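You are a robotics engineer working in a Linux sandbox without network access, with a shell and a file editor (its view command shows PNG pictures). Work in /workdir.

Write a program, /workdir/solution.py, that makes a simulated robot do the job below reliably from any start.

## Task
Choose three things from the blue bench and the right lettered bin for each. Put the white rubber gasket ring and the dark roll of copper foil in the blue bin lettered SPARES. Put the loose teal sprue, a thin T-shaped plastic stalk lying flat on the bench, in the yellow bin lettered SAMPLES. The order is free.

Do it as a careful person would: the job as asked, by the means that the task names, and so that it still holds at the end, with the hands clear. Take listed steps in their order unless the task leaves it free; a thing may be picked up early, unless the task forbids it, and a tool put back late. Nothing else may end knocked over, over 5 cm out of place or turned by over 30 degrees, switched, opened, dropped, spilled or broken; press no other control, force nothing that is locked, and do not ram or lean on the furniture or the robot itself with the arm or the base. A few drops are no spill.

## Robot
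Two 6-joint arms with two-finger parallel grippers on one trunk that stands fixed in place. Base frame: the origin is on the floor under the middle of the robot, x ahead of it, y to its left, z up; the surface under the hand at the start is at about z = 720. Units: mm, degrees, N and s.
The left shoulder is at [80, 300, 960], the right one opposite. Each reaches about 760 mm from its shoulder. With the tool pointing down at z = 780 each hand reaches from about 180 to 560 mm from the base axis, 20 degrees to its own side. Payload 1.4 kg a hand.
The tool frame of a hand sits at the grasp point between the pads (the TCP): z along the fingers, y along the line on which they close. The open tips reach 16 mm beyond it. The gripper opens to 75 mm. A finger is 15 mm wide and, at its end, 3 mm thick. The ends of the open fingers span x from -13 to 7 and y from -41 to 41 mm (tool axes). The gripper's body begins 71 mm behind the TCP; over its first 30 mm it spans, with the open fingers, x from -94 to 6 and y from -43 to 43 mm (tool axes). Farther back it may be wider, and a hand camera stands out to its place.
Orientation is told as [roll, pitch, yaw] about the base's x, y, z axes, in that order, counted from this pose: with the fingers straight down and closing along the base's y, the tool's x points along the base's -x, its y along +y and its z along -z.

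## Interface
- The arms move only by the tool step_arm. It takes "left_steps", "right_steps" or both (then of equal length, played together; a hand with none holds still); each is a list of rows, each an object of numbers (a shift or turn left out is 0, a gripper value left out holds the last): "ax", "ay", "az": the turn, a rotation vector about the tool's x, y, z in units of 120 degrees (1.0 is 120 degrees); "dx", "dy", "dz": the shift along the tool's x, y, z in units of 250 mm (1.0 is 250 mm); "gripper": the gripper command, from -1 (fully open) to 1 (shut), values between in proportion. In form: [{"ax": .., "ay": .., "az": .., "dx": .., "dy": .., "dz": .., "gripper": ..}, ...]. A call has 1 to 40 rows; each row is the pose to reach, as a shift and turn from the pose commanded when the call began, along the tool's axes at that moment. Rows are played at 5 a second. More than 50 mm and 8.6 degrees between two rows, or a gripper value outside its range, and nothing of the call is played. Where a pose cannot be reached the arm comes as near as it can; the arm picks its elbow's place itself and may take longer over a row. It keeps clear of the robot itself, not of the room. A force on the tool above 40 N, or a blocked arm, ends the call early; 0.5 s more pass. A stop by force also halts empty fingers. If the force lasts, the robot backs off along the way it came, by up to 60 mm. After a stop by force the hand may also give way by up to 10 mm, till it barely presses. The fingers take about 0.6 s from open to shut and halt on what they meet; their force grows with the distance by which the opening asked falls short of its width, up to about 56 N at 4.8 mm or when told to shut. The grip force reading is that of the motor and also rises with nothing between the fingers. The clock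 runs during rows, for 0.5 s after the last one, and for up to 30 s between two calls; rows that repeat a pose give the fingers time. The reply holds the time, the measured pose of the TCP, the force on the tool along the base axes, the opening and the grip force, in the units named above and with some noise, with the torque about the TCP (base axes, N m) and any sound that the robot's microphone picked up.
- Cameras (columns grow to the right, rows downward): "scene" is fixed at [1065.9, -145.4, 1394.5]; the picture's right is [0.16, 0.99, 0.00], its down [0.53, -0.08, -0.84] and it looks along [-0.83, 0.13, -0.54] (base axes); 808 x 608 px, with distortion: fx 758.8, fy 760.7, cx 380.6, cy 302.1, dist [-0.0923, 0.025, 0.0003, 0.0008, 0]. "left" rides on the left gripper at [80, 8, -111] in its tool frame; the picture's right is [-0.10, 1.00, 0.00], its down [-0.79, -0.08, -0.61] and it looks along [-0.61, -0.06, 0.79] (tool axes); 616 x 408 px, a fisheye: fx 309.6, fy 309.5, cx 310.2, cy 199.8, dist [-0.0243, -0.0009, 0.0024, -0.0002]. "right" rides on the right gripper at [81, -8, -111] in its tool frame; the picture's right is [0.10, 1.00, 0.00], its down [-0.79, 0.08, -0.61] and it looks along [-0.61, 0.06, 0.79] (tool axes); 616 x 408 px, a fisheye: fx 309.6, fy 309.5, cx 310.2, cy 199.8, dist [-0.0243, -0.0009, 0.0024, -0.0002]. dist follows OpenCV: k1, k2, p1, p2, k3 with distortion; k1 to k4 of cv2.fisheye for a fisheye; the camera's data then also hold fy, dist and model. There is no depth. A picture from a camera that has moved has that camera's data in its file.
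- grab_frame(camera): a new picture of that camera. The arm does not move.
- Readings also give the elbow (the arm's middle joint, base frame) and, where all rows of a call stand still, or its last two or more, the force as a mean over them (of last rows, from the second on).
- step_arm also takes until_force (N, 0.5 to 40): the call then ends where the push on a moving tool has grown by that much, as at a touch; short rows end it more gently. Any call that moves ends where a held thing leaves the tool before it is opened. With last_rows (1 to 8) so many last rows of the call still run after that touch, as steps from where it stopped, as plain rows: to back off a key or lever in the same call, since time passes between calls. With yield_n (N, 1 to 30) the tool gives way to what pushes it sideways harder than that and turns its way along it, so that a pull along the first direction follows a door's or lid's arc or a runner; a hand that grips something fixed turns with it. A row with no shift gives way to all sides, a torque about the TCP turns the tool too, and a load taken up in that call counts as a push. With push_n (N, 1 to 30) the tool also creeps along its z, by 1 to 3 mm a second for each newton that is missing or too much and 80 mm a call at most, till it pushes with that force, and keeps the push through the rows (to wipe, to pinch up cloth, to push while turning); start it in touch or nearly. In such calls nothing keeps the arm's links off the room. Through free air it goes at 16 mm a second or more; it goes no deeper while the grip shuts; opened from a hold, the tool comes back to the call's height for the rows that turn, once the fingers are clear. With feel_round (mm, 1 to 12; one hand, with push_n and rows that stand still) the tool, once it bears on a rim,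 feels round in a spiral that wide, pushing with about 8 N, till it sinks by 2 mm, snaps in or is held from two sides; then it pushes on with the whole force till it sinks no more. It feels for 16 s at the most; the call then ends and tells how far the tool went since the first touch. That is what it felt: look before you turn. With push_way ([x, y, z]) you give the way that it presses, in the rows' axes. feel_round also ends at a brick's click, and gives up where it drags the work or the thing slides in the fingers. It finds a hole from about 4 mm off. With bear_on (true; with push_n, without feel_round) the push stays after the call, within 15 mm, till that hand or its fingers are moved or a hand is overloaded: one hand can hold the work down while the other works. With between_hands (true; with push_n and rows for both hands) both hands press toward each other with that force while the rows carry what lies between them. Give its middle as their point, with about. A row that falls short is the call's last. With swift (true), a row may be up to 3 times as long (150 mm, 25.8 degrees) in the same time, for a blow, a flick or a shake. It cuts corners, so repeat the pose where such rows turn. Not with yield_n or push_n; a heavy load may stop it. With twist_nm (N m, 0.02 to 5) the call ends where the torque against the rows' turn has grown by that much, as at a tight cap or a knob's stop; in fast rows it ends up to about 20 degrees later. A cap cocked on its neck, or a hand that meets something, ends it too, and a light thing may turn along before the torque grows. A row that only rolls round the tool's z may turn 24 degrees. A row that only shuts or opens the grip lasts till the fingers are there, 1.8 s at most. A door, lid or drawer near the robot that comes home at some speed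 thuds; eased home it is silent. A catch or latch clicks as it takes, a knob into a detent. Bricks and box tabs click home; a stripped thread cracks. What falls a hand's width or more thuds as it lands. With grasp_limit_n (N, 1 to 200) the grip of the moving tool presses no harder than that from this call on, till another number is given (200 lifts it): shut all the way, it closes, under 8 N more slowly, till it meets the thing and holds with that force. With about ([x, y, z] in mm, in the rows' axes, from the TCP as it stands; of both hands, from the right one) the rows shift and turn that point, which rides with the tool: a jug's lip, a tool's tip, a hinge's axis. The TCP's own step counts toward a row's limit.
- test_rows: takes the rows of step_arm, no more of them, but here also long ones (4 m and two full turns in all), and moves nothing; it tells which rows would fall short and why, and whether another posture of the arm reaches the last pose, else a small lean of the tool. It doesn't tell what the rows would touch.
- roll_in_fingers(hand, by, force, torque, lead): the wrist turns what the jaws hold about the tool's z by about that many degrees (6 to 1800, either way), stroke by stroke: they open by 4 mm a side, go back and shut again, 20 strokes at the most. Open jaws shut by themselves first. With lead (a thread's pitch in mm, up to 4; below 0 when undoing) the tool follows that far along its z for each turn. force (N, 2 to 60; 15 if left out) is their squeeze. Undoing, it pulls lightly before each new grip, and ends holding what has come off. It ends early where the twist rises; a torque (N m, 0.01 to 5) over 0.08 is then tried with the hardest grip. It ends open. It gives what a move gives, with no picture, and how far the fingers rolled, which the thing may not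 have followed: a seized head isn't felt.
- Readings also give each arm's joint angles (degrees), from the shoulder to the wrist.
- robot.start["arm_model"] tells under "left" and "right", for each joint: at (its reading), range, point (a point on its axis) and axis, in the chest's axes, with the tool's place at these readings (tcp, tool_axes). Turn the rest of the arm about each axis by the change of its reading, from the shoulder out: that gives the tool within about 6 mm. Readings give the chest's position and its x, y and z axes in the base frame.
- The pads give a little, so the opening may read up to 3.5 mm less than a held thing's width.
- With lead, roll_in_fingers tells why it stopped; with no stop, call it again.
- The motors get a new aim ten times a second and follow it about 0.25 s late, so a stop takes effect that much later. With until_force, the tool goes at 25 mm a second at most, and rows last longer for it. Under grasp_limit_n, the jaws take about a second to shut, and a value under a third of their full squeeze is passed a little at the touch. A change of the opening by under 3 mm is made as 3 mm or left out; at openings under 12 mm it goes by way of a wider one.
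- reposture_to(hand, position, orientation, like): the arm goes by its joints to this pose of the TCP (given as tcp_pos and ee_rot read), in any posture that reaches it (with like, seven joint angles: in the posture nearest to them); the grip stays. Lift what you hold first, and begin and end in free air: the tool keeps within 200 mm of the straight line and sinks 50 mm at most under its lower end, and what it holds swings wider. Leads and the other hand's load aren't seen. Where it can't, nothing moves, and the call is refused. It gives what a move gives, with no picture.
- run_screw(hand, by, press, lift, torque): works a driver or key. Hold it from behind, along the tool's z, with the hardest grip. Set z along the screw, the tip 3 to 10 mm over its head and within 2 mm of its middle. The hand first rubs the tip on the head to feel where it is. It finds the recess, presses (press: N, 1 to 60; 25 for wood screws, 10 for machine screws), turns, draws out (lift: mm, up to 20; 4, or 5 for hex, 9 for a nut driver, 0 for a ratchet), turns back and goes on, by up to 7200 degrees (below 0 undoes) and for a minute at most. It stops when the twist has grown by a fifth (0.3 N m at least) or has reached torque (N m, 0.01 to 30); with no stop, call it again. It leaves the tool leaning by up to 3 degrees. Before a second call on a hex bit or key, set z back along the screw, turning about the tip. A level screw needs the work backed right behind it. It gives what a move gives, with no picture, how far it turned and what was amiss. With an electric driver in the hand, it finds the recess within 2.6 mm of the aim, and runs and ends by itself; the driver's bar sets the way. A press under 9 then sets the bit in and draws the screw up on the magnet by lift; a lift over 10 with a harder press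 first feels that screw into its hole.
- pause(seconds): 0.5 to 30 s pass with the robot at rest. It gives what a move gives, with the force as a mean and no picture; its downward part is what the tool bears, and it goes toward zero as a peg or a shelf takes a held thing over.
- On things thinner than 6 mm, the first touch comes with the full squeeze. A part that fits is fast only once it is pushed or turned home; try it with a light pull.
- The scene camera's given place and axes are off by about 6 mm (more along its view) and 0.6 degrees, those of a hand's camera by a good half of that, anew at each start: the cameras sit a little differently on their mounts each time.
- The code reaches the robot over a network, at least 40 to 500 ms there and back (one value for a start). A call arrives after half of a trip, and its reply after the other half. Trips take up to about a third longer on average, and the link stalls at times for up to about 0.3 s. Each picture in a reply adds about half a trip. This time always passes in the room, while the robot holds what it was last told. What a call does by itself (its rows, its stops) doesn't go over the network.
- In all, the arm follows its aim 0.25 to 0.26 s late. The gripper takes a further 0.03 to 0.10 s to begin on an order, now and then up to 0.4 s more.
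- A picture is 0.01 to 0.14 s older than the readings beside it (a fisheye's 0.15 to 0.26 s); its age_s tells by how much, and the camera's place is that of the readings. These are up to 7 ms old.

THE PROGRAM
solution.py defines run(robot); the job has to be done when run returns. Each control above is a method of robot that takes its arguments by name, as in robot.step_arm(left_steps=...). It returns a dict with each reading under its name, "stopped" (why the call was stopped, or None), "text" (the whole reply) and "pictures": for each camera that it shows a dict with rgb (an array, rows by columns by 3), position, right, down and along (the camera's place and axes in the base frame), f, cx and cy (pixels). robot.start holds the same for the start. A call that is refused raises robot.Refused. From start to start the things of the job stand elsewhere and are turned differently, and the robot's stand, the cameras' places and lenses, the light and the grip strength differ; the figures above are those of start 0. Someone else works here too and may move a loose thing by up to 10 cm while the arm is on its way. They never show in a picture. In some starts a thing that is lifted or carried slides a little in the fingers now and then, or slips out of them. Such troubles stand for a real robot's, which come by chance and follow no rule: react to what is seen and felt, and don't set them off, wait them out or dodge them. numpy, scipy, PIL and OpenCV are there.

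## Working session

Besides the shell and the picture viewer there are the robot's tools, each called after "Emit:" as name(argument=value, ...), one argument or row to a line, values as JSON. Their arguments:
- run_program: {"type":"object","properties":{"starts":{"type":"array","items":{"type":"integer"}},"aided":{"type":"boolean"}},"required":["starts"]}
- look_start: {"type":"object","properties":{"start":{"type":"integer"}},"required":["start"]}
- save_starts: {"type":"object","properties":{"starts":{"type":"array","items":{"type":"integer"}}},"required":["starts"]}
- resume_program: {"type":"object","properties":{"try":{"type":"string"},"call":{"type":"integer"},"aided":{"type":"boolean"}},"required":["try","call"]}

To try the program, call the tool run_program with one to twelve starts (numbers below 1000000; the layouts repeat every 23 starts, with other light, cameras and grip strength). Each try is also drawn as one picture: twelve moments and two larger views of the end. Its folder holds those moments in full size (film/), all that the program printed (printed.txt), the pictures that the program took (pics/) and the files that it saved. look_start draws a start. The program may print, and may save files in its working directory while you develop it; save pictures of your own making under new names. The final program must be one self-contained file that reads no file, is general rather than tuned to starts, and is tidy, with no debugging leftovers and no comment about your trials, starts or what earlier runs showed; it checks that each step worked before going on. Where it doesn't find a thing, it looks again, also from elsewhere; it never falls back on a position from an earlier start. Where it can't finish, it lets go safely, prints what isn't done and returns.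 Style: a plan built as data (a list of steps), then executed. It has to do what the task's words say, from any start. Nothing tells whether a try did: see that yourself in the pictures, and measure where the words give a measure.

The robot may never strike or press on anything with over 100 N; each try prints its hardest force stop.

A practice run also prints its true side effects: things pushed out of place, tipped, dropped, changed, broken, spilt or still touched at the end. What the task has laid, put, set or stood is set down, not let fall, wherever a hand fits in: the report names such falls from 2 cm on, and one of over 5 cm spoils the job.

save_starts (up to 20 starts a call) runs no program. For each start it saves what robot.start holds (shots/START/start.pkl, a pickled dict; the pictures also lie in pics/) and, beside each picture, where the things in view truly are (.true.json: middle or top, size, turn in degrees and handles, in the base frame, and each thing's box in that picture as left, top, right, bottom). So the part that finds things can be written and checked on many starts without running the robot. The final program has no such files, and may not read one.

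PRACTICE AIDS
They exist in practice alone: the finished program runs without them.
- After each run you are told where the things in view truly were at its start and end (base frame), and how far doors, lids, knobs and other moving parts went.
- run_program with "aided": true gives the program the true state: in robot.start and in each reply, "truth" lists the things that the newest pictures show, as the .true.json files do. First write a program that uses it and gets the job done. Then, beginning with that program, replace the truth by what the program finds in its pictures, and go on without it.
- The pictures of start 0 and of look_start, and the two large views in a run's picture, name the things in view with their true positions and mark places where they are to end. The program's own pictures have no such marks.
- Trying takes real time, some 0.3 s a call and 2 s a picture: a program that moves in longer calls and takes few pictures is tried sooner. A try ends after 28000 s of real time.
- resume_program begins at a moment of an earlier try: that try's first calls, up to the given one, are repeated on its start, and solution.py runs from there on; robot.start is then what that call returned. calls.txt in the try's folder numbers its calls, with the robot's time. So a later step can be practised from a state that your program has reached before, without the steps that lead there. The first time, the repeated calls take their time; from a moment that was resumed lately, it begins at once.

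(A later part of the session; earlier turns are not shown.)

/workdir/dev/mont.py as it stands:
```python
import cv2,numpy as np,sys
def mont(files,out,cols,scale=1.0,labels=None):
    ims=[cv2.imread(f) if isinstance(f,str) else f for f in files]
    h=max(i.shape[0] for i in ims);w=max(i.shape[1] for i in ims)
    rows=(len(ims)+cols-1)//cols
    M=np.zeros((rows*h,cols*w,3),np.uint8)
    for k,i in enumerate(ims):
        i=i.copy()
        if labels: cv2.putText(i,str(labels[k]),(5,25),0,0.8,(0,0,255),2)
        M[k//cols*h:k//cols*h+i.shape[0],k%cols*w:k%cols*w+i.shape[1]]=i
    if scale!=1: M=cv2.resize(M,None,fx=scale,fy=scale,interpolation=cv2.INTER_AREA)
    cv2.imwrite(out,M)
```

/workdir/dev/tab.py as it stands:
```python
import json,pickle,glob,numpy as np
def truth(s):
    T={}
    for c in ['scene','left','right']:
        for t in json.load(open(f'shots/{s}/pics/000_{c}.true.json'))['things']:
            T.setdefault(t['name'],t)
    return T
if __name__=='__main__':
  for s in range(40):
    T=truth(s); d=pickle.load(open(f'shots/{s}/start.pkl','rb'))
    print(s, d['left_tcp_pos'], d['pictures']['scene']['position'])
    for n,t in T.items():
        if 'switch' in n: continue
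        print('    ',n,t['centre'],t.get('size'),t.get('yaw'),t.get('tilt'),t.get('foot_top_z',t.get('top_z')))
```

View /workdir/view/scene0.png

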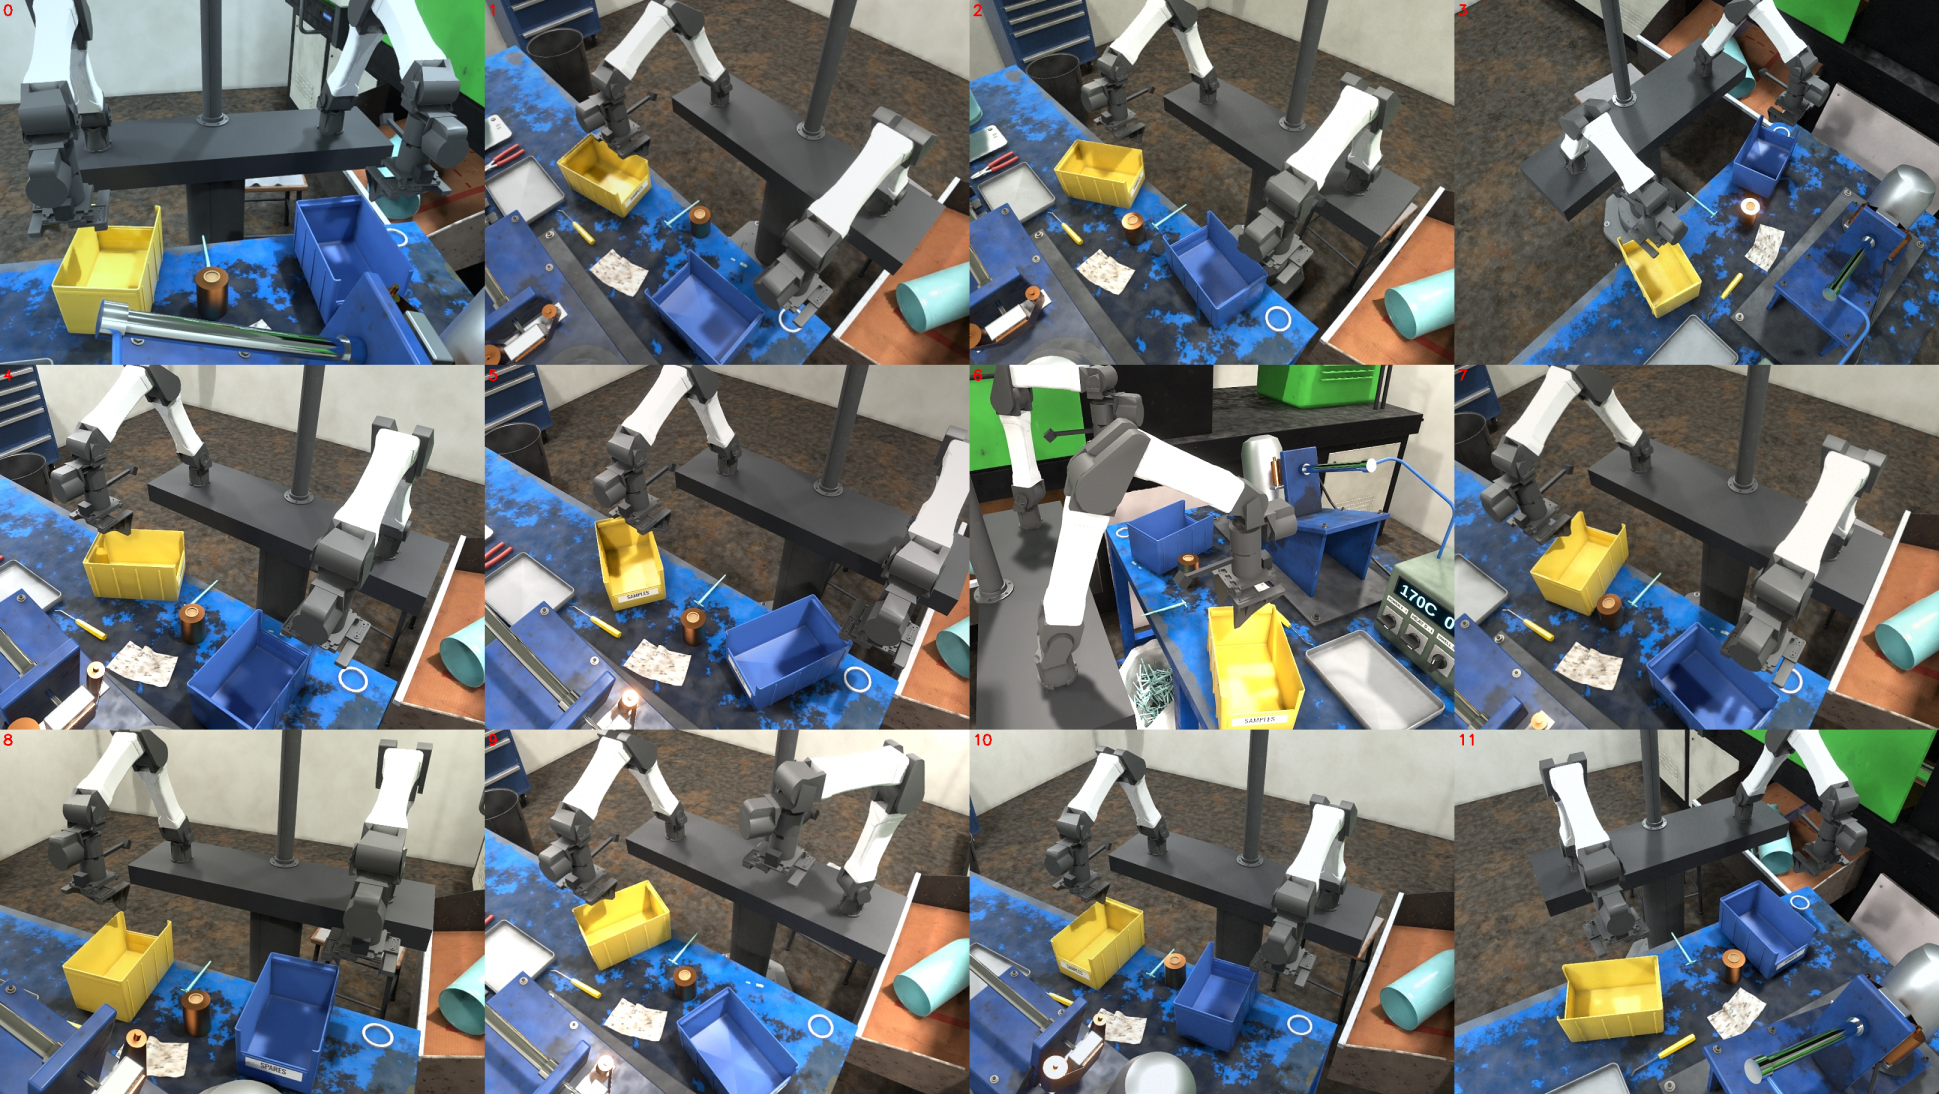

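View /workdir/view/scene1.png

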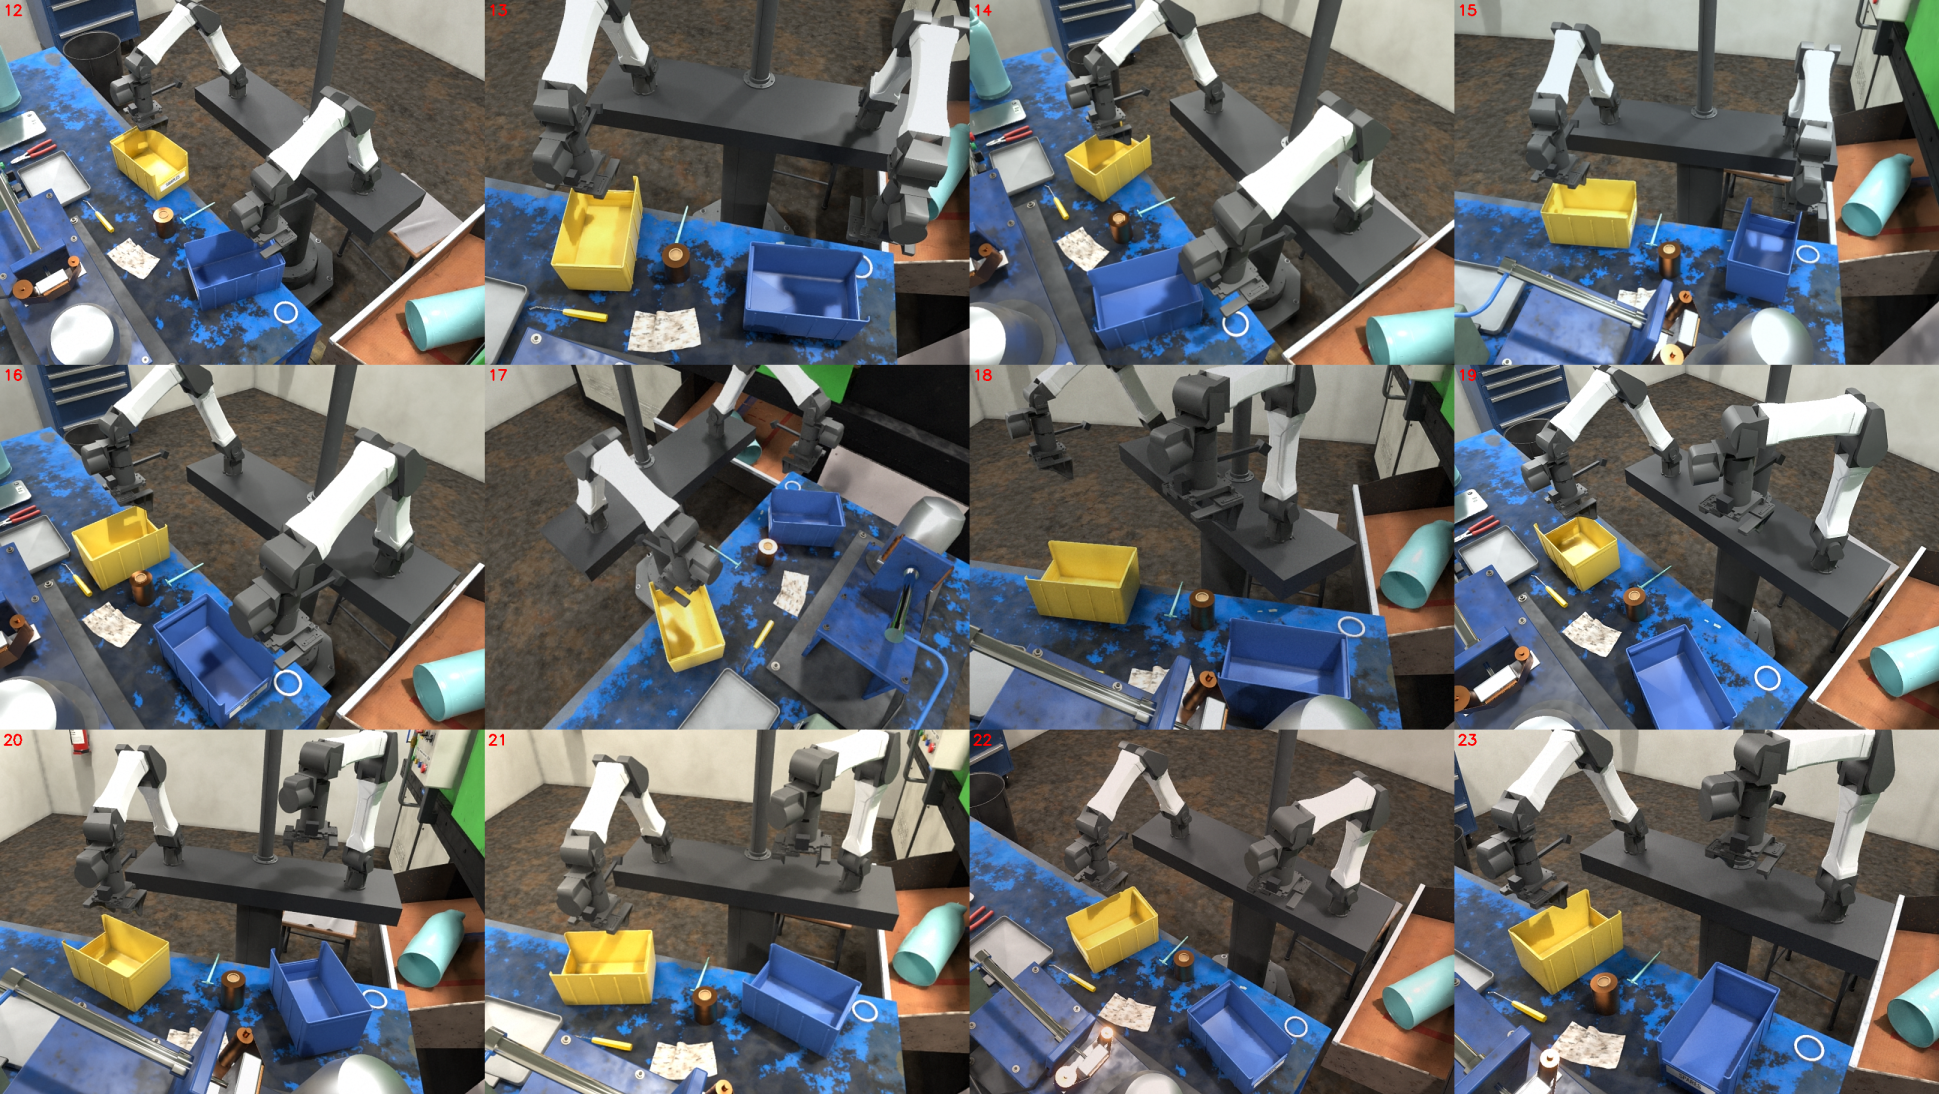

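```bash
cd /workdir; python3 -c "
import sys; sys.path.insert(0,'dev')
from mont import *
from tab import *
for s in list(range(23))+[29,32,41][:2]:
    T=truth(s); d=pickle.load(open(f'shots/{s}/start.pkl','rb'))
    f=lambda n:(T[n]['centre'][:2],T[n].get('yaw'))
    print(s,'L',d['left_tcp_pos'],d['left_ee_rot'],'R',d['right_tcp_pos'],d['right_ee_rot'],d['chest position'])
mont([f'shots/{s}/pics/000_{c}.png' for s in [1,6,10,18,4,15] for c in ['left','right']],f'view/h.png',4,0.8,[f'{s}{c}' for s in [1,6,10,18,4,15] for c in 'LR'])
ims=[]
for s in [1,4,7,13,16,19,10,22]:
    im=cv2.imread(f'shots/{s}/pics/000_scene.png')
    t=[t for t in json.load(open(f'shots/{s}/pics/000_scene.true.json'))['things'] if t['name']=='plastic sprue'][0]
    b=t['box'];cx=(b[0]+b[2])//2;cy=(b[1]+b[3])//2
    ims.append(cv2.resize(im[cy-60:cy+60,cx-60:cx+60],None,fx=4,fy=4,interpolation=cv2.INTER_CUBIC))
mont(ims,'view/z.png',4)
"
```

```text
0 L [397.6, 300.5, 885.4] [0.4, -0.1, -0.4] R [397.8, -302.8, 884.4] [-0.3, -0.2, 0.0] [-0.1, 0.0, 960.1]
1 L [396.6, 297.5, 885.3] [-0.3, 0.0, -0.5] R [397.3, -299.6, 884.5] [-0.4, 0.0, 0.4] [0.1, -0.0, 960.0]
2 L [398.1, 299.7, 886.1] [0.3, -0.2, -0.5] R [394.7, -299.4, 885.2] [-0.4, 0.7, 0.7] [-0.1, -0.1, 959.9]
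3 L [396.7, 302.6, 885.8] [0.3, 0.1, 0.0] R [397.4, -302.2, 884.6] [-0.3, -0.1, 0.0] [-0.0, 0.2, 959.8]
4 L [398.0, 300.8, 884.6] [-0.2, -0.4, -0.1] R [398.0, -301.0, 884.8] [0.2, -0.2, 0.0] [-0.1, 0.2, 959.9]
5 L [393.3, 301.6, 891.6] [-0.1, 0.9, -0.1] R [398.4, -299.7, 884.5] [-0.4, -0.3, 0.5] [-0.0, -0.1, 959.9]
6 L [235.0, 137.0, 1034.7] [-0.6, 0.0, -0.1] R [400.7, -300.6, 890.2] [0.5, -0.7, 0.0] [-0.1, 0.0, 960.1]
7 L [394.0, 299.6, 887.5] [0.3, 0.8, -0.7] R [398.9, -302.1, 884.5] [-0.4, -0.5, 0.1] [0.1, -0.2, 960.0]
8 L [394.0, 299.4, 888.5] [0.3, 0.8, -0.6] R [395.7, -303.2, 884.7] [-0.5, 0.3, 0.0] [-0.0, 0.1, 959.9]
9 L [225.8, 151.0, 1033.9] [-0.1, 0.5, -0.3] R [397.2, -302.4, 884.4] [-0.4, 0.0, 0.1] [-0.1, 0.1, 959.8]
10 L [397.3, 300.9, 885.1] [-0.6, -0.1, 0.1] R [394.2, -299.6, 884.6] [-0.4, 0.7, 0.5] [-0.1, -0.1, 960.0]
11 L [398.6, 298.5, 886.6] [-0.4, -0.4, -0.3] R [394.2, -302.7, 885.0] [-0.3, 0.7, 0.1] [0.1, -0.3, 960.0]
12 L [397.5, 297.4, 884.9] [-0.3, -0.1, -0.7] R [397.2, -299.8, 884.4] [-0.4, 0.0, 0.6] [-0.0, 0.1, 960.0]
13 L [396.2, 297.4, 886.3] [-0.3, 0.2, -0.7] R [397.3, -299.5, 884.4] [-0.4, 0.0, 0.5] [0.1, 0.1, 960.0]
14 L [394.7, 300.9, 888.9] [0.4, 0.6, -0.3] R [397.2, -300.0, 884.4] [-0.4, 0.0, 0.5] [0.1, -0.1, 960.0]
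15 L [397.9, 302.5, 885.9] [0.4, -0.3, -0.1] R [397.9, -300.5, 884.8] [0.4, -0.2, 0.0] [-0.1, -0.0, 960.1]
16 L [398.2, 299.4, 885.7] [0.1, -0.4, -0.5] R [397.5, -301.6, 884.3] [-0.4, -0.1, 0.2] [0.2, 0.1, 960.0]
17 L [396.5, 299.1, 884.9] [0.2, 0.1, -0.6] R [396.9, -299.3, 884.1] [-0.4, 0.1, 0.5] [-0.0, -0.1, 960.3]
18 L [281.9, 357.0, 1034.5] [0.5, -0.2, -0.6] R [396.6, -300.6, 884.1] [0.2, 0.0, 0.1] [0.1, -0.1, 959.9]
19 L [234.5, 141.0, 1035.2] [-1.6, -1.1, -0.1] R [398.7, -300.5, 885.0] [0.4, -0.4, 0.0] [-0.1, 0.1, 960.0]
20 L [233.9, 140.0, 1034.4] [-0.5, 0.1, -0.1] R [397.0, -302.9, 884.6] [-0.4, -0.1, 0.1] [-0.0, 0.1, 960.0]
21 L [234.5, 138.1, 1034.7] [-0.6, -0.1, -0.1] R [398.6, -302.4, 884.3] [-0.4, -0.3, 0.2] [0.1, -0.2, 960.0]
22 L [268.1, 198.7, 1034.6] [-0.4, -0.2, 0.1] R [396.4, -299.6, 884.5] [-0.5, 0.1, 0.4] [-0.1, -0.0, 960.0]
29 L [398.3, 300.0, 893.5] [0.6, -0.3, -0.6] R [400.7, -300.9, 890.0] [0.5, -0.7, 0.0] [0.1, -0.0, 960.1]
32 L [233.3, 138.9, 1034.4] [0.1, 0.6, -0.2] R [397.1, -299.1, 884.2] [-0.4, 0.0, 0.6] [-0.1, -0.1, 960.0]
```

View /workdir/view/h.png

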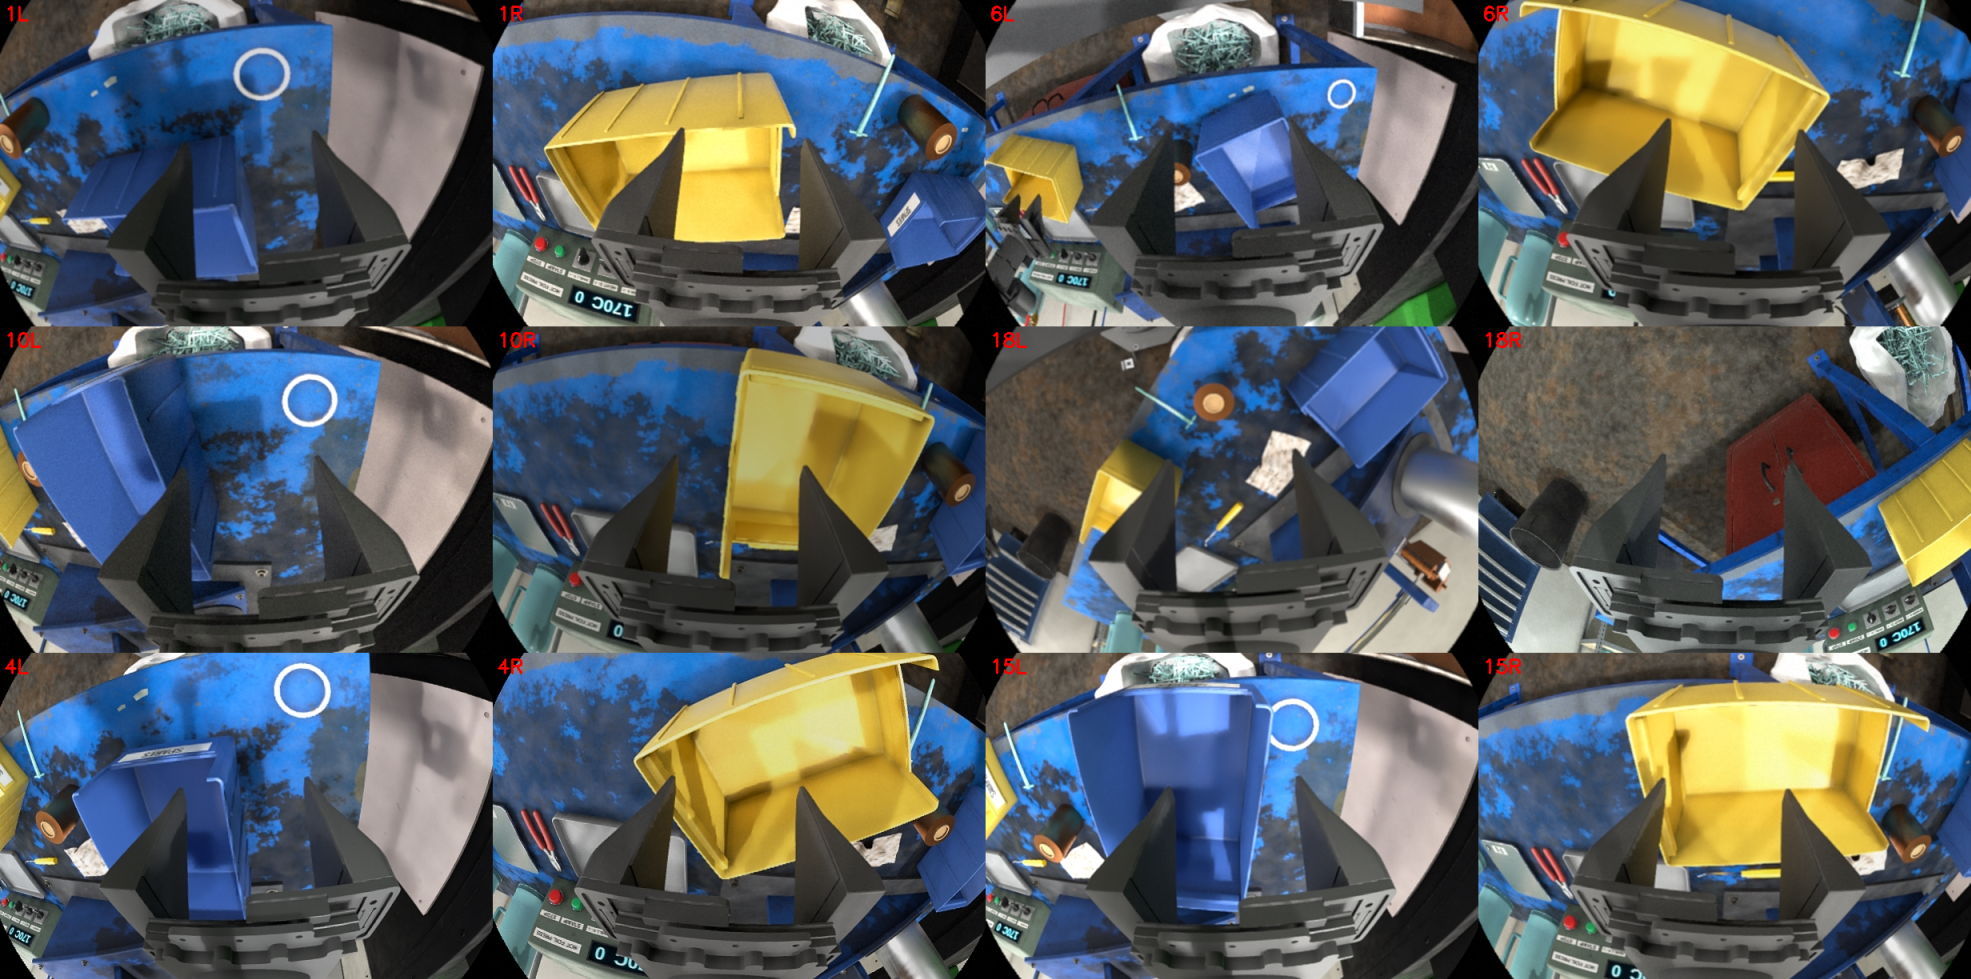

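View /workdir/view/z.png

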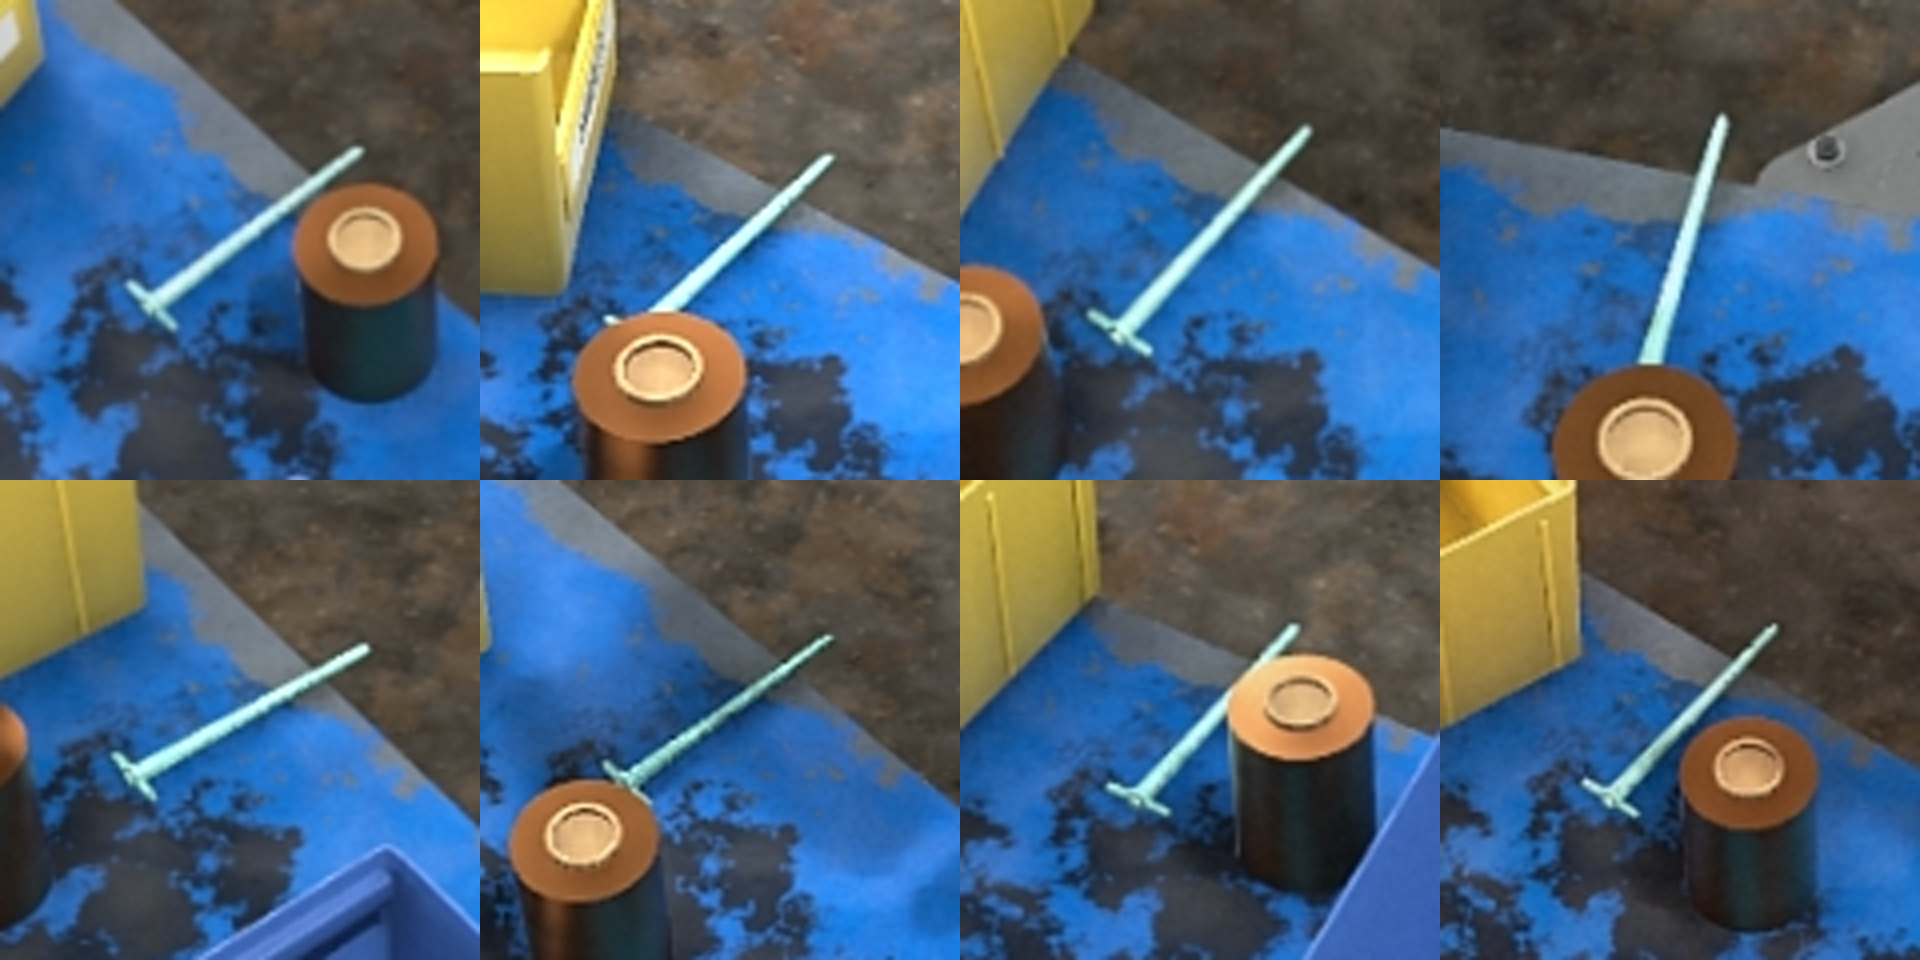

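```bash
cd /workdir; cat > solution.py <<'E'
import numpy as np, pickle, os, time
from scipy.spatial.transform import Rotation as Rot
R0=np.diag([-1.,1,-1])
def rot(rpy): return Rot.from_euler('xyz',rpy,degrees=True).as_matrix()@R0
LOG=[]
def run(robot):
    print(os.getcwd(), os.listdir('.'), dir(robot))
    st={'r':robot.start}
    LOG.append(('start',None,robot.start))
    def pose(h):
        r=st['r']; return np.array(r[h+'_tcp_pos']), rot(r[h+'_ee_rot'])
    cmd={h:pose(h) for h in ('left','right')}
    def move(t,g=None):
        n=1
        for h,(p,R) in t.items():
            p0,Rr=cmd[h]
            n=max(n,int(np.ceil(np.linalg.norm(p-p0)/30)),int(np.ceil(np.degrees(Rot.from_matrix(Rr.T@R).magnitude())/7)))
        kw={}
        for h,(p,R) in t.items():
            p0,Rr=cmd[h]
            d=Rr.T@(p-p0); w=Rot.from_matrix(Rr.T@R).as_rotvec(degrees=True)
            rows=[]
            for k in list(range(1,n+1))+[n,n]:
                s=k/n
                row=dict(zip(['dx','dy','dz','ax','ay','az'],map(float,np.r_[d*s/250,w*s/120])))
                if g is not None: row['gripper']=g
                rows.append(row)
            kw[h+'_steps']=rows
            cmd[h]=(p,R)
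        t0=time.time()
        r=robot.step_arm(**kw); st['r']=r
        print('real',round(time.time()-t0,1),'t',r['time_s'],r['stopped'],list(r.get('pictures',{})))
        for h in t:
            p,R=pose(h)
            print('  ',h,cmd[h][0],'err',np.round(p-cmd[h][0],1),np.round(Rot.from_matrix(R@cmd[h][1].T).as_rotvec(degrees=True),1),r[h+'_ft_force'],r[h+'_gripper_width'])
        LOG.append(('move',dict(cmd),r))
        return r
    def grab(c):
        t0=time.time()
        r=robot.grab_frame(camera=c); LOG.append(('grab',dict(cmd),r)); print('grab',c,round(time.time()-t0,1),list(r)); return r
    P=lambda x,y,z,r,p,yw:(np.array([x,y,z],float),rot([r,p,yw]))
    first=True
    for (x,y,z,r,p,yw,g) in [(380,300,1000,0,0,0,-1),(380,250,1000,0,25,0,-1),(400,150,1000,0,20,-20,1),(330,350,950,0,0,0,0),(400,250,920,0,0,60,-1),(400,250,920,0,0,-70,1),(480,200,920,0,-10,0,1),(300,200,920,0,0,0,-1),(300,400,920,0,10,30,-1)]:
        res=move({'left':P(x,y,z,r,p,yw),'right':P(x,-y,z,-r,p,-yw)},g)
        if first: print(res['text']); first=False
        for c in ('left','right','scene'):
            if c not in res.get('pictures',{}): grab(c)
    pickle.dump(LOG,open('log.pkl','wb'))
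E
```

```text
(no output)
```

Emit:
run_program(
  starts=[4],
  aided=true,
)

```text
start 4: the program ran to its end; ended at 33 s after 36 calls; force stops 0; side effects: none; picture: runs/003_start4/film.png
truly, at the start (base frame, mm): gasket ring middle [355.0, 365.0, 723.0]; spares bin middle [514.0, 207.0, 782.0], turned -92.0 degrees; roll of copper foil middle [461.0, 0.0, 762.0], turned 105.0 degrees; plastic sprue middle [339.0, -67.0, 723.0], turned -90.0 degrees; sample bin middle [401.0, -240.0, 782.0], turned -148.0 degrees; gasket pick middle [607.0, -252.0, 728.0], turned -86.0 degrees; gasket tray middle [665.0, -480.0, 731.0], turned -90.0 degrees; white rag middle [595.0, -38.0, 724.0], its own corners [[608.0, 44.0, 728.0], [652.0, -101.0, 722.0], [568.0, -110.0, 724.0], [533.0, 12.0, 723.0]], 91% lying open; power switch of the foil press middle [784.0, -395.0, 785.0], turned to 90.0 degrees (shut 0.0, open 90.0); heat switch of the foil press middle [784.0, -465.0, 785.0], turned to 90.0 degrees (shut 0.0, open 90.0)
truly, at the end (base frame, mm): gasket ring middle [355.0, 365.0, 723.0]; spares bin middle [514.0, 207.0, 782.0], turned -92.0 degrees; roll of copper foil middle [461.0, 0.0, 762.0], turned 105.0 degrees; plastic sprue middle [339.0, -67.0, 723.0], turned -90.0 degrees; sample bin middle [401.0, -240.0, 782.0], turned -148.0 degrees; gasket tray middle [665.0, -480.0, 731.0], turned -90.0 degrees; gasket pick middle [607.0, -252.0, 728.0], turned -86.0 degrees; pliers middle [672.0, -683.0, 728.0], turned 5.0 degrees
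truly, parts that move: power switch of the foil press turns from 0 (shut) to 90 (open) degrees: 90 at the start, 90 to 90 on the way, 90 at the end; heat switch of the foil press turns from 0 (shut) to 90 (open) degrees: 90 at the start, 90 to 90 on the way, 90 at the end; heated die of the foil press slides from 0 (shut) to 56 (open) mm: -0 at the start, -0 to -0 on the way, -0 at the end; dwell switch of the foil press turns from 0 (shut) to 90 (open) degrees: 0 at the start, 0 to 0 on the way, 0 at the end
', 'pictures']
grab scene 2.0 ['stopped', 'text', 'taken', 'truth', 'pictures']
real 3.1 t 10.2 None []
   left [330. 350. 950.] err [ 21.9  42.9 -17. ] [  0.2 -20.8  -0.1] [3.5, 1.0, 1.1] 38.0
   right [ 330. -350.  950.] err [ 14.2 -50.  -20.8] [  0.1 -21.2  -1.8] [3.6, -0.2, 0.7] 38.0
grab left 2.0 ['stopped', 'text', 'taken', 'truth', 'pictures']
grab right 1.9 ['stopped', 'text', 'taken', 'truth', 'pictures']
grab scene 1.8 ['stopped', 'text', 'taken', 'truth', 'pictures']
real 4.3 t 14.2 None []
   left [400. 250. 920.] err [25.4 43.5 13.2] [ -0.5 -21.6  -0. ] [-2.9, 0.7, -0.2] 74.9
   right [ 400. -250.  920.] err [ 18.9 -52.6   8.1] [  0.5 -21.3  -1.3] [-3.7, -0.5, -2.5] 74.9
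grab left 1.9 ['stopped', 'text', 'taken', 'truth', 'pictures']
grab right 1.9 ['stopped', 'text', 'taken', 'truth', 'pictures']
grab scene 1.9 ['stopped', 'text', 'taken', 'truth', 'pictures']
real 5.9 t 20.1 None []
   left [400. 250. 920.] err [27.7 43.2 10. ] [ -0.2 -21.    0.4] [2.6, -0.4, -0.4] 0.0
   right [ 400. -250.  920.] err [ 22.8 -52.4   6.5] [  0.6 -21.2  -2. ] [4.4, 0.3, -0.3] 0.0
grab left 2.4 ['stopped', 'text', 'taken', 'truth', 'pictures']
grab right 1.9 ['stopped', 'text', 'taken', 'truth', 'pictures']
grab scene 2.1 ['stopped', 'text', 'taken', 'truth', 'pictures']
real 3.4 t 24.5 None []
   left [480. 200. 920.] err [20.2 43.2 43.6] [ -0.3 -21.7  -0.1] [-5.9, 0.3, -0.6] 0.0
   right [ 480. -200.  920.] err [ 16.1 -53.6  39.9] [  0.5 -21.4  -1.2] [-3.1, -0.4, -1.3] 0.0
grab left 1.8 ['stopped', 'text', 'taken', 'truth', 'pictures']
grab right 1.7 ['stopped', 'text', 'taken', 'truth', 'pictures']
grab scene 1.9 ['stopped', 'text', 'taken', 'truth', 'pictures']
real 2.6 t 27.9 None []
   left [300. 200. 920.] err [ 35.3  43.6 -25.1] [  0.1 -21.1   0. ] [4.0, -0.3, 0.3] 74.4
   right [ 300. -200.  920.] err [ 31.5 -51.6 -29.5] [  0.4 -21.   -1.7] [4.0, -0.9, 0.2] 74.9
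grab left 1.9 ['stopped', 'text', 'taken', 'truth', 'pictures']
grab right 1.7 ['stopped', 'text', 'taken', 'truth', 'pictures']
grab scene 1.7 ['stopped', 'text', 'taken', 'truth', 'pictures']
real 3.1 t 31.4 None []
   left [300. 400. 920.] err [ 34.5  43.3 -24.7] [  0.4 -21.7  -0.1] [-2.9, -3.7, -1.0] 74.4
   right [ 300. -400.  920.] err [ 24.6 -48.  -29.5] [  0.1 -21.8  -1.7] [-3.1, 2.6, -0.5] 74.9
grab left 1.8 ['stopped', 'text', 'taken', 'truth', 'pictures']
grab right 1.7 ['stopped', 'text', 'taken', 'truth', 'pictures']
grab scene 1.6 ['stopped', 'text', 'taken', 'truth', 'pictures']
```

```bash
cd /workdir; ls runs/003_start4 runs/003_start4/pics | head -40; head -42 runs/003_start4/printed.txt | cut -c1-700; head -8 runs/003_start4/calls.txt | cut -c1-300
```

```text
runs/003_start4:
calls.txt
film
film.png
log.pkl
pics
printed.txt
solution.py

runs/003_start4/pics:
000_left.json
000_left.png
000_right.json
000_right.png
000_scene.json
000_scene.png
002_left.json
002_left.png
003_right.json
003_right.png
004_scene.json
004_scene.png
006_left.json
006_left.png
007_right.json
007_right.png
008_scene.json
008_scene.png
010_left.json
010_left.png
011_right.json
011_right.png
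012_scene.json
012_scene.png
014_left.json
014_left.png
015_right.json
015_right.png
016_scene.json
016_scene.png
/workdir/runs/003_start4 ['.link', 'solution.py', 'printed.txt', 'pics'] ['Refused', '__class__', '__delattr__', '__dict__', '__dir__', '__doc__', '__eq__', '__firstlineno__', '__format__', '__ge__', '__getattr__', '__getattribute__', '__getstate__', '__gt__', '__hash__', '__init__', '__init_subclass__', '__le__', '__lt__', '__module__', '__ne__', '__new__', '__reduce__', '__reduce_ex__', '__repr__', '__setattr__', '__sizeof__', '__static_attributes__', '__str__', '__subclasshook__', '__weakref__', '_answer', '_n', 'start']
real 2.3 t 2.0 None []
   left [ 380.  300. 1000.] err [ 0.1  0.5 -5.5] [-0.2  0.6  0. ] [0.1, 0.0, -2.2] 74.9
   right [ 380. -300. 1000.] err [ 0.6 -0.9 -5.8] [ 0.2  0.8 -0. ] [0.0, -0.1, -1.6] 74.9
time_s: 2.0
left_tcp_pos: [380.1, 300.5, 994.5]
left_ee_rot: [-0.2, 0.6, 0.0]
left_ft_force: [0.1, 0.0, -2.2]
left_mean force: [0.42, 0.15, -1.66]
left_wrist_torque: [0.02, -0.05, -0.02]
left_gripper_width: 74.9
left_grip_force: 0.2
left_joint angles: [-0.2, 21.3, 0.0, 76.0, 83.3, 89.8, -0.2]
left_elbow: [175.9, 300.0, 1205.9]
right_tcp_pos: [380.6, -300.9, 994.2]
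right_ee_rot: [0.2, 0.8, 0.0]
right_ft_force: [0.0, -0.1, -1.6]
right_mean force: [-0.03, -0.47, -2.29]
right_wrist_torque: [0.01, -0.04, 0.01]
right_gripper_width: 74.9
right_grip_force: 0.0
right_joint angles: [-0.2, 21.7, 0.0, 75.6, 83.6, 89.8, -0.3]
right_elbow: [177.1, -300.1, 1205.0]
left joints allow a turn about the tool's z of: [120.0, -120.0]
right joints allow a turn about the tool's z of: [120.0, -120.0]
chest position: [-0.1, 0.2, 959.9]
chest axes: [[1.0, 0.0, 0.0], [0.0, 1.0, 0.0], [0.0, 0.0, 1.0]]
grab left 2.1 ['stopped', 'text', 'taken', 'truth', 'pictures']
grab right 2.0 ['stopped', 'text', 'taken', 'truth', 'pictures']
grab scene 2.1 ['stopped', 'text', 'taken', 'truth', 'pictures']
real 1.5 t 3.9 None []
   left [ 380.  250. 1000.] err [ 9.9 44.9 -2. ] [ -0.3 -24.8   0.1] [-8.0, 1.0, -5.6] 74.9
   right [ 380. -250. 1000.] err [ -0.7 -44.9   0.7] [  0.  -22.2   0.2] [-7.2, -0.5, -3.5] 74.9
grab left 2.0 ['stopped', 'text', 'taken', 'truth', 'pictures']
grab right 2.0 ['stopped', 'text', 'taken', 'truth', 'pictures']
grab scene 1.9 ['stopped', 'text', 'taken', 'truth', 'pictures']
real 2.3 t 6.5 None []
   left [ 400.  150. 1000.] err [ 7.1 39.5  3.3] [ -1.6 -24.8   0.6] [-5.6, 2.5, -4.0] 0.0
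   right [ 400. -150. 1000.] err [ -4.7 -50.5   5. ] [  0.8 -21.7  -1.6] [-1.2, -1.0, -1.8] 0.0
grab left 2.0 ['stopped', 'text', 'taken', 'truth', 'pictures']
grab right 1.9 ['stopped', 'text', 'taken', 'truth', 'pictures']
grab scene 2.0 ['stopped', 'text', 'taken', 'truth', 'pictures']
1 2.0 s step_arm
2 2.2 s grab_frame
3 2.5 s grab_frame
4 2.8 s grab_frame
5 3.9 s step_arm
6 4.1 s grab_frame
7 4.5 s grab_frame
8 4.8 s grab_frame
```

View /workdir/runs/003_start4/film.png

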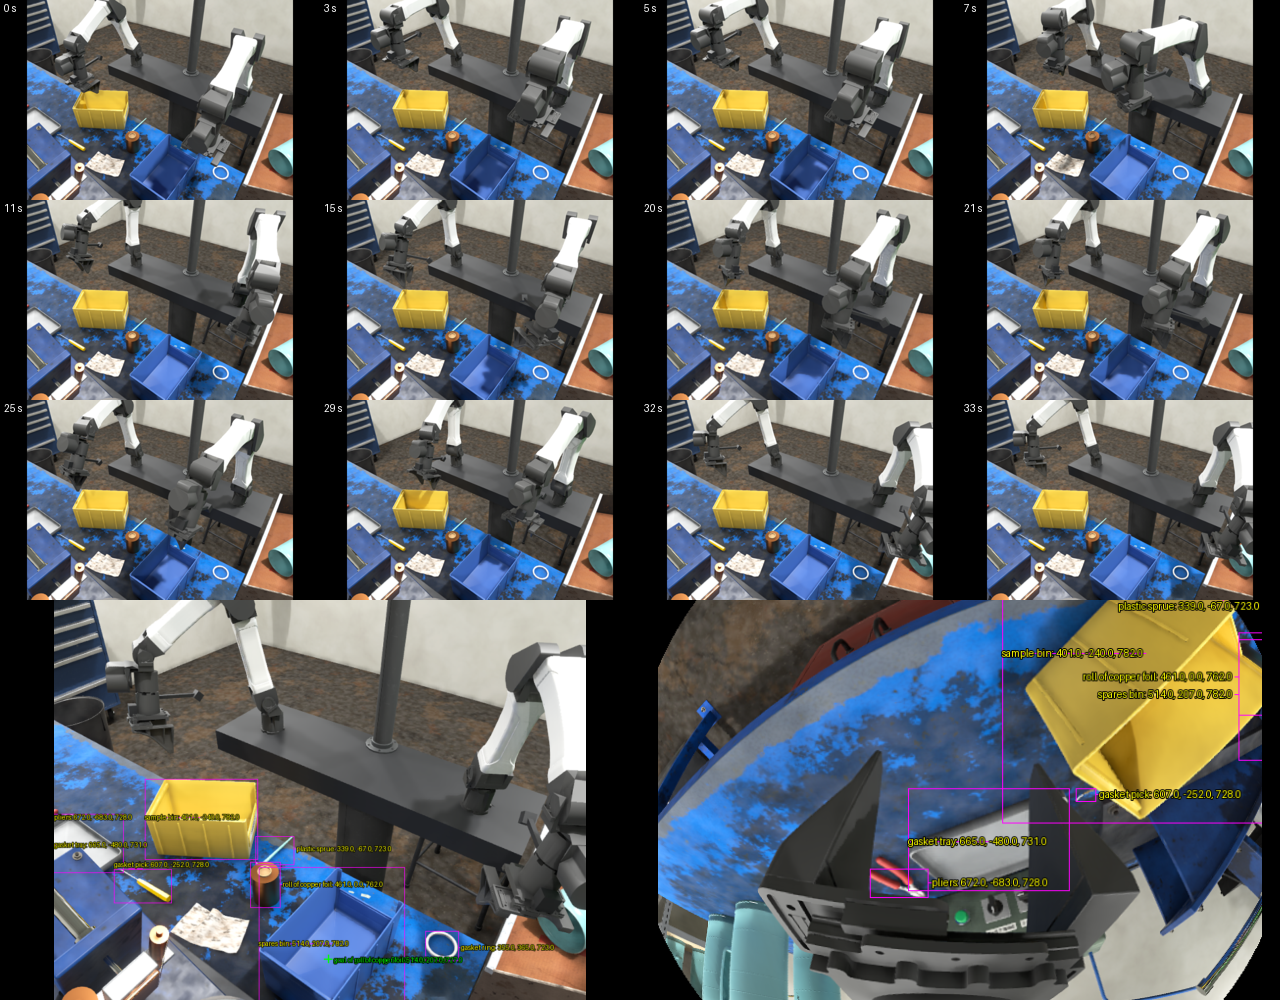

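```bash
cd /workdir; cat > dev/cam.py <<'E'
import numpy as np, cv2
from scipy.spatial.transform import Rotation as Rot
class Cam:
    def __init__(s,p):
        s.pos=np.array(p['position'],float)
        M=np.array([p['right'],p['down'],p['along']],float).T
        u,_,vt=np.linalg.svd(M); s.R=u@vt
        s.f=np.array([p['f'],p['fy']]); s.c=np.array([p['cx'],p['cy']]); s.d=np.array(p['dist'],float); s.fish=p['model']=='fisheye'
        s.rgb=p.get('rgb')
    def proj(s,P,pos=None,R=None):
        Q=(np.asarray(P,float)-(s.pos if pos is None else pos))@(s.R if R is None else R)
        x,y,z=Q[...,0],Q[...,1],Q[...,2]
        if s.fish:
            r=np.hypot(x,y)+1e-9; t=np.arctan2(r,z); t2=t*t; k=s.d
            m=t*(1+t2*(k[0]+t2*(k[1]+t2*(k[2]+t2*k[3]))))/r
            return np.stack([x*m,y*m],-1)*s.f+s.c
        z=np.maximum(z,1e-3);x=x/z;y=y/z;r2=np.minimum(x*x+y*y,1.5);k1,k2,p1,p2,k3=s.d
        m=1+r2*(k1+r2*(k2+r2*k3))
        return np.stack([x*m+2*p1*x*y+p2*(r2+2*x*x),y*m+p1*(r2+2*y*y)+2*p2*x*y],-1)*s.f+s.c
def box_edges(c,size,yaw):
    a=np.radians(yaw);R=np.array([[np.cos(a),-np.sin(a),0],[np.sin(a),np.cos(a),0],[0,0,1]])
    V=np.array([[i,j,k] for i in(-.5,.5) for j in(-.5,.5) for k in(-.5,.5)])*size
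    E=[(i,j) for i in range(8) for j in range(i+1,8) if bin(i^j).count('1')==1]
    return [np.linspace(V[i],V[j],20)@R.T+c for i,j in E]
def circ(c,r): 
    t=np.linspace(0,2*np.pi,40); return np.c_[c[0]+r*np.cos(t),c[1]+r*np.sin(t),np.full(40,c[2])]
def draw_truth(cam,things,sc=1,im=None):
    if im is None: im=cv2.resize(cam.rgb[...,::-1],None,fx=sc,fy=sc,interpolation=cv2.INTER_CUBIC)
    im=im.copy()
    L=[]
    for t in things:
        n=t['name'];c=np.array(t['centre'])
        if 'bin' in n: L+=box_edges(c+[0,0,.5],np.array(t['size']),t['yaw'])
        if 'ring' in n: L.append(circ(c,32))
        if 'roll' in n: L+=[circ(c+[0,0,42],30),circ(c-[0,0,42],30)]
        if 'sprue' in n:
            a=np.radians(t['yaw']+90);d=np.array([np.cos(a),np.sin(a),0]);L.append(np.linspace(c-64.5*d,c+64.5*d,10))
    for l in L:
        uv=(cam.proj(l)+.5)*sc-.5
        cv2.polylines(im,[np.round(np.clip(uv,-5000,5000)*8).astype(np.int32)],False,(0,0,255),1,cv2.LINE_AA,3)
    return im
E
python3 -c "
import sys; sys.path.insert(0,'dev')
from mont import *
from cam import *
from tab import *
L=pickle.load(open('runs/003_start4/log.pkl','rb'))
T=list(truth(4).values())
ims=[]
for k,(w,c,r) in enumerate(L):
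    for n,p in r.get('pictures',{}).items():
        if n!='scene': ims.append(draw_truth(Cam(p),T))
print(L[2][2]['truth'][:2] if isinstance(L[2][2]['truth'],list) else str(L[2][2]['truth'])[:600], L[2][2]['taken'],L[2][2]['text'])
mont(ims[:12],'view/a.png',3,1)
"
```

```text
[{'name': 'gasket ring', 'centre': [355.0, 365.0, 723.0], 'corners': [[384.0, 378.0, 723.0], [342.0, 394.0, 724.0], [326.0, 352.0, 723.0], [368.0, 336.0, 723.0]], 'top_z': 727.0}, {'name': 'spares bin', 'centre': [514.0, 207.0, 782.0], 'size': [150.0, 235.0, 125.0], 'yaw': -92.0, 'tilt': 0, 'foot_top_z': [720.0, 845.0], 'handles': [[400.0, 210.0, 785.0]]}]  taken
```

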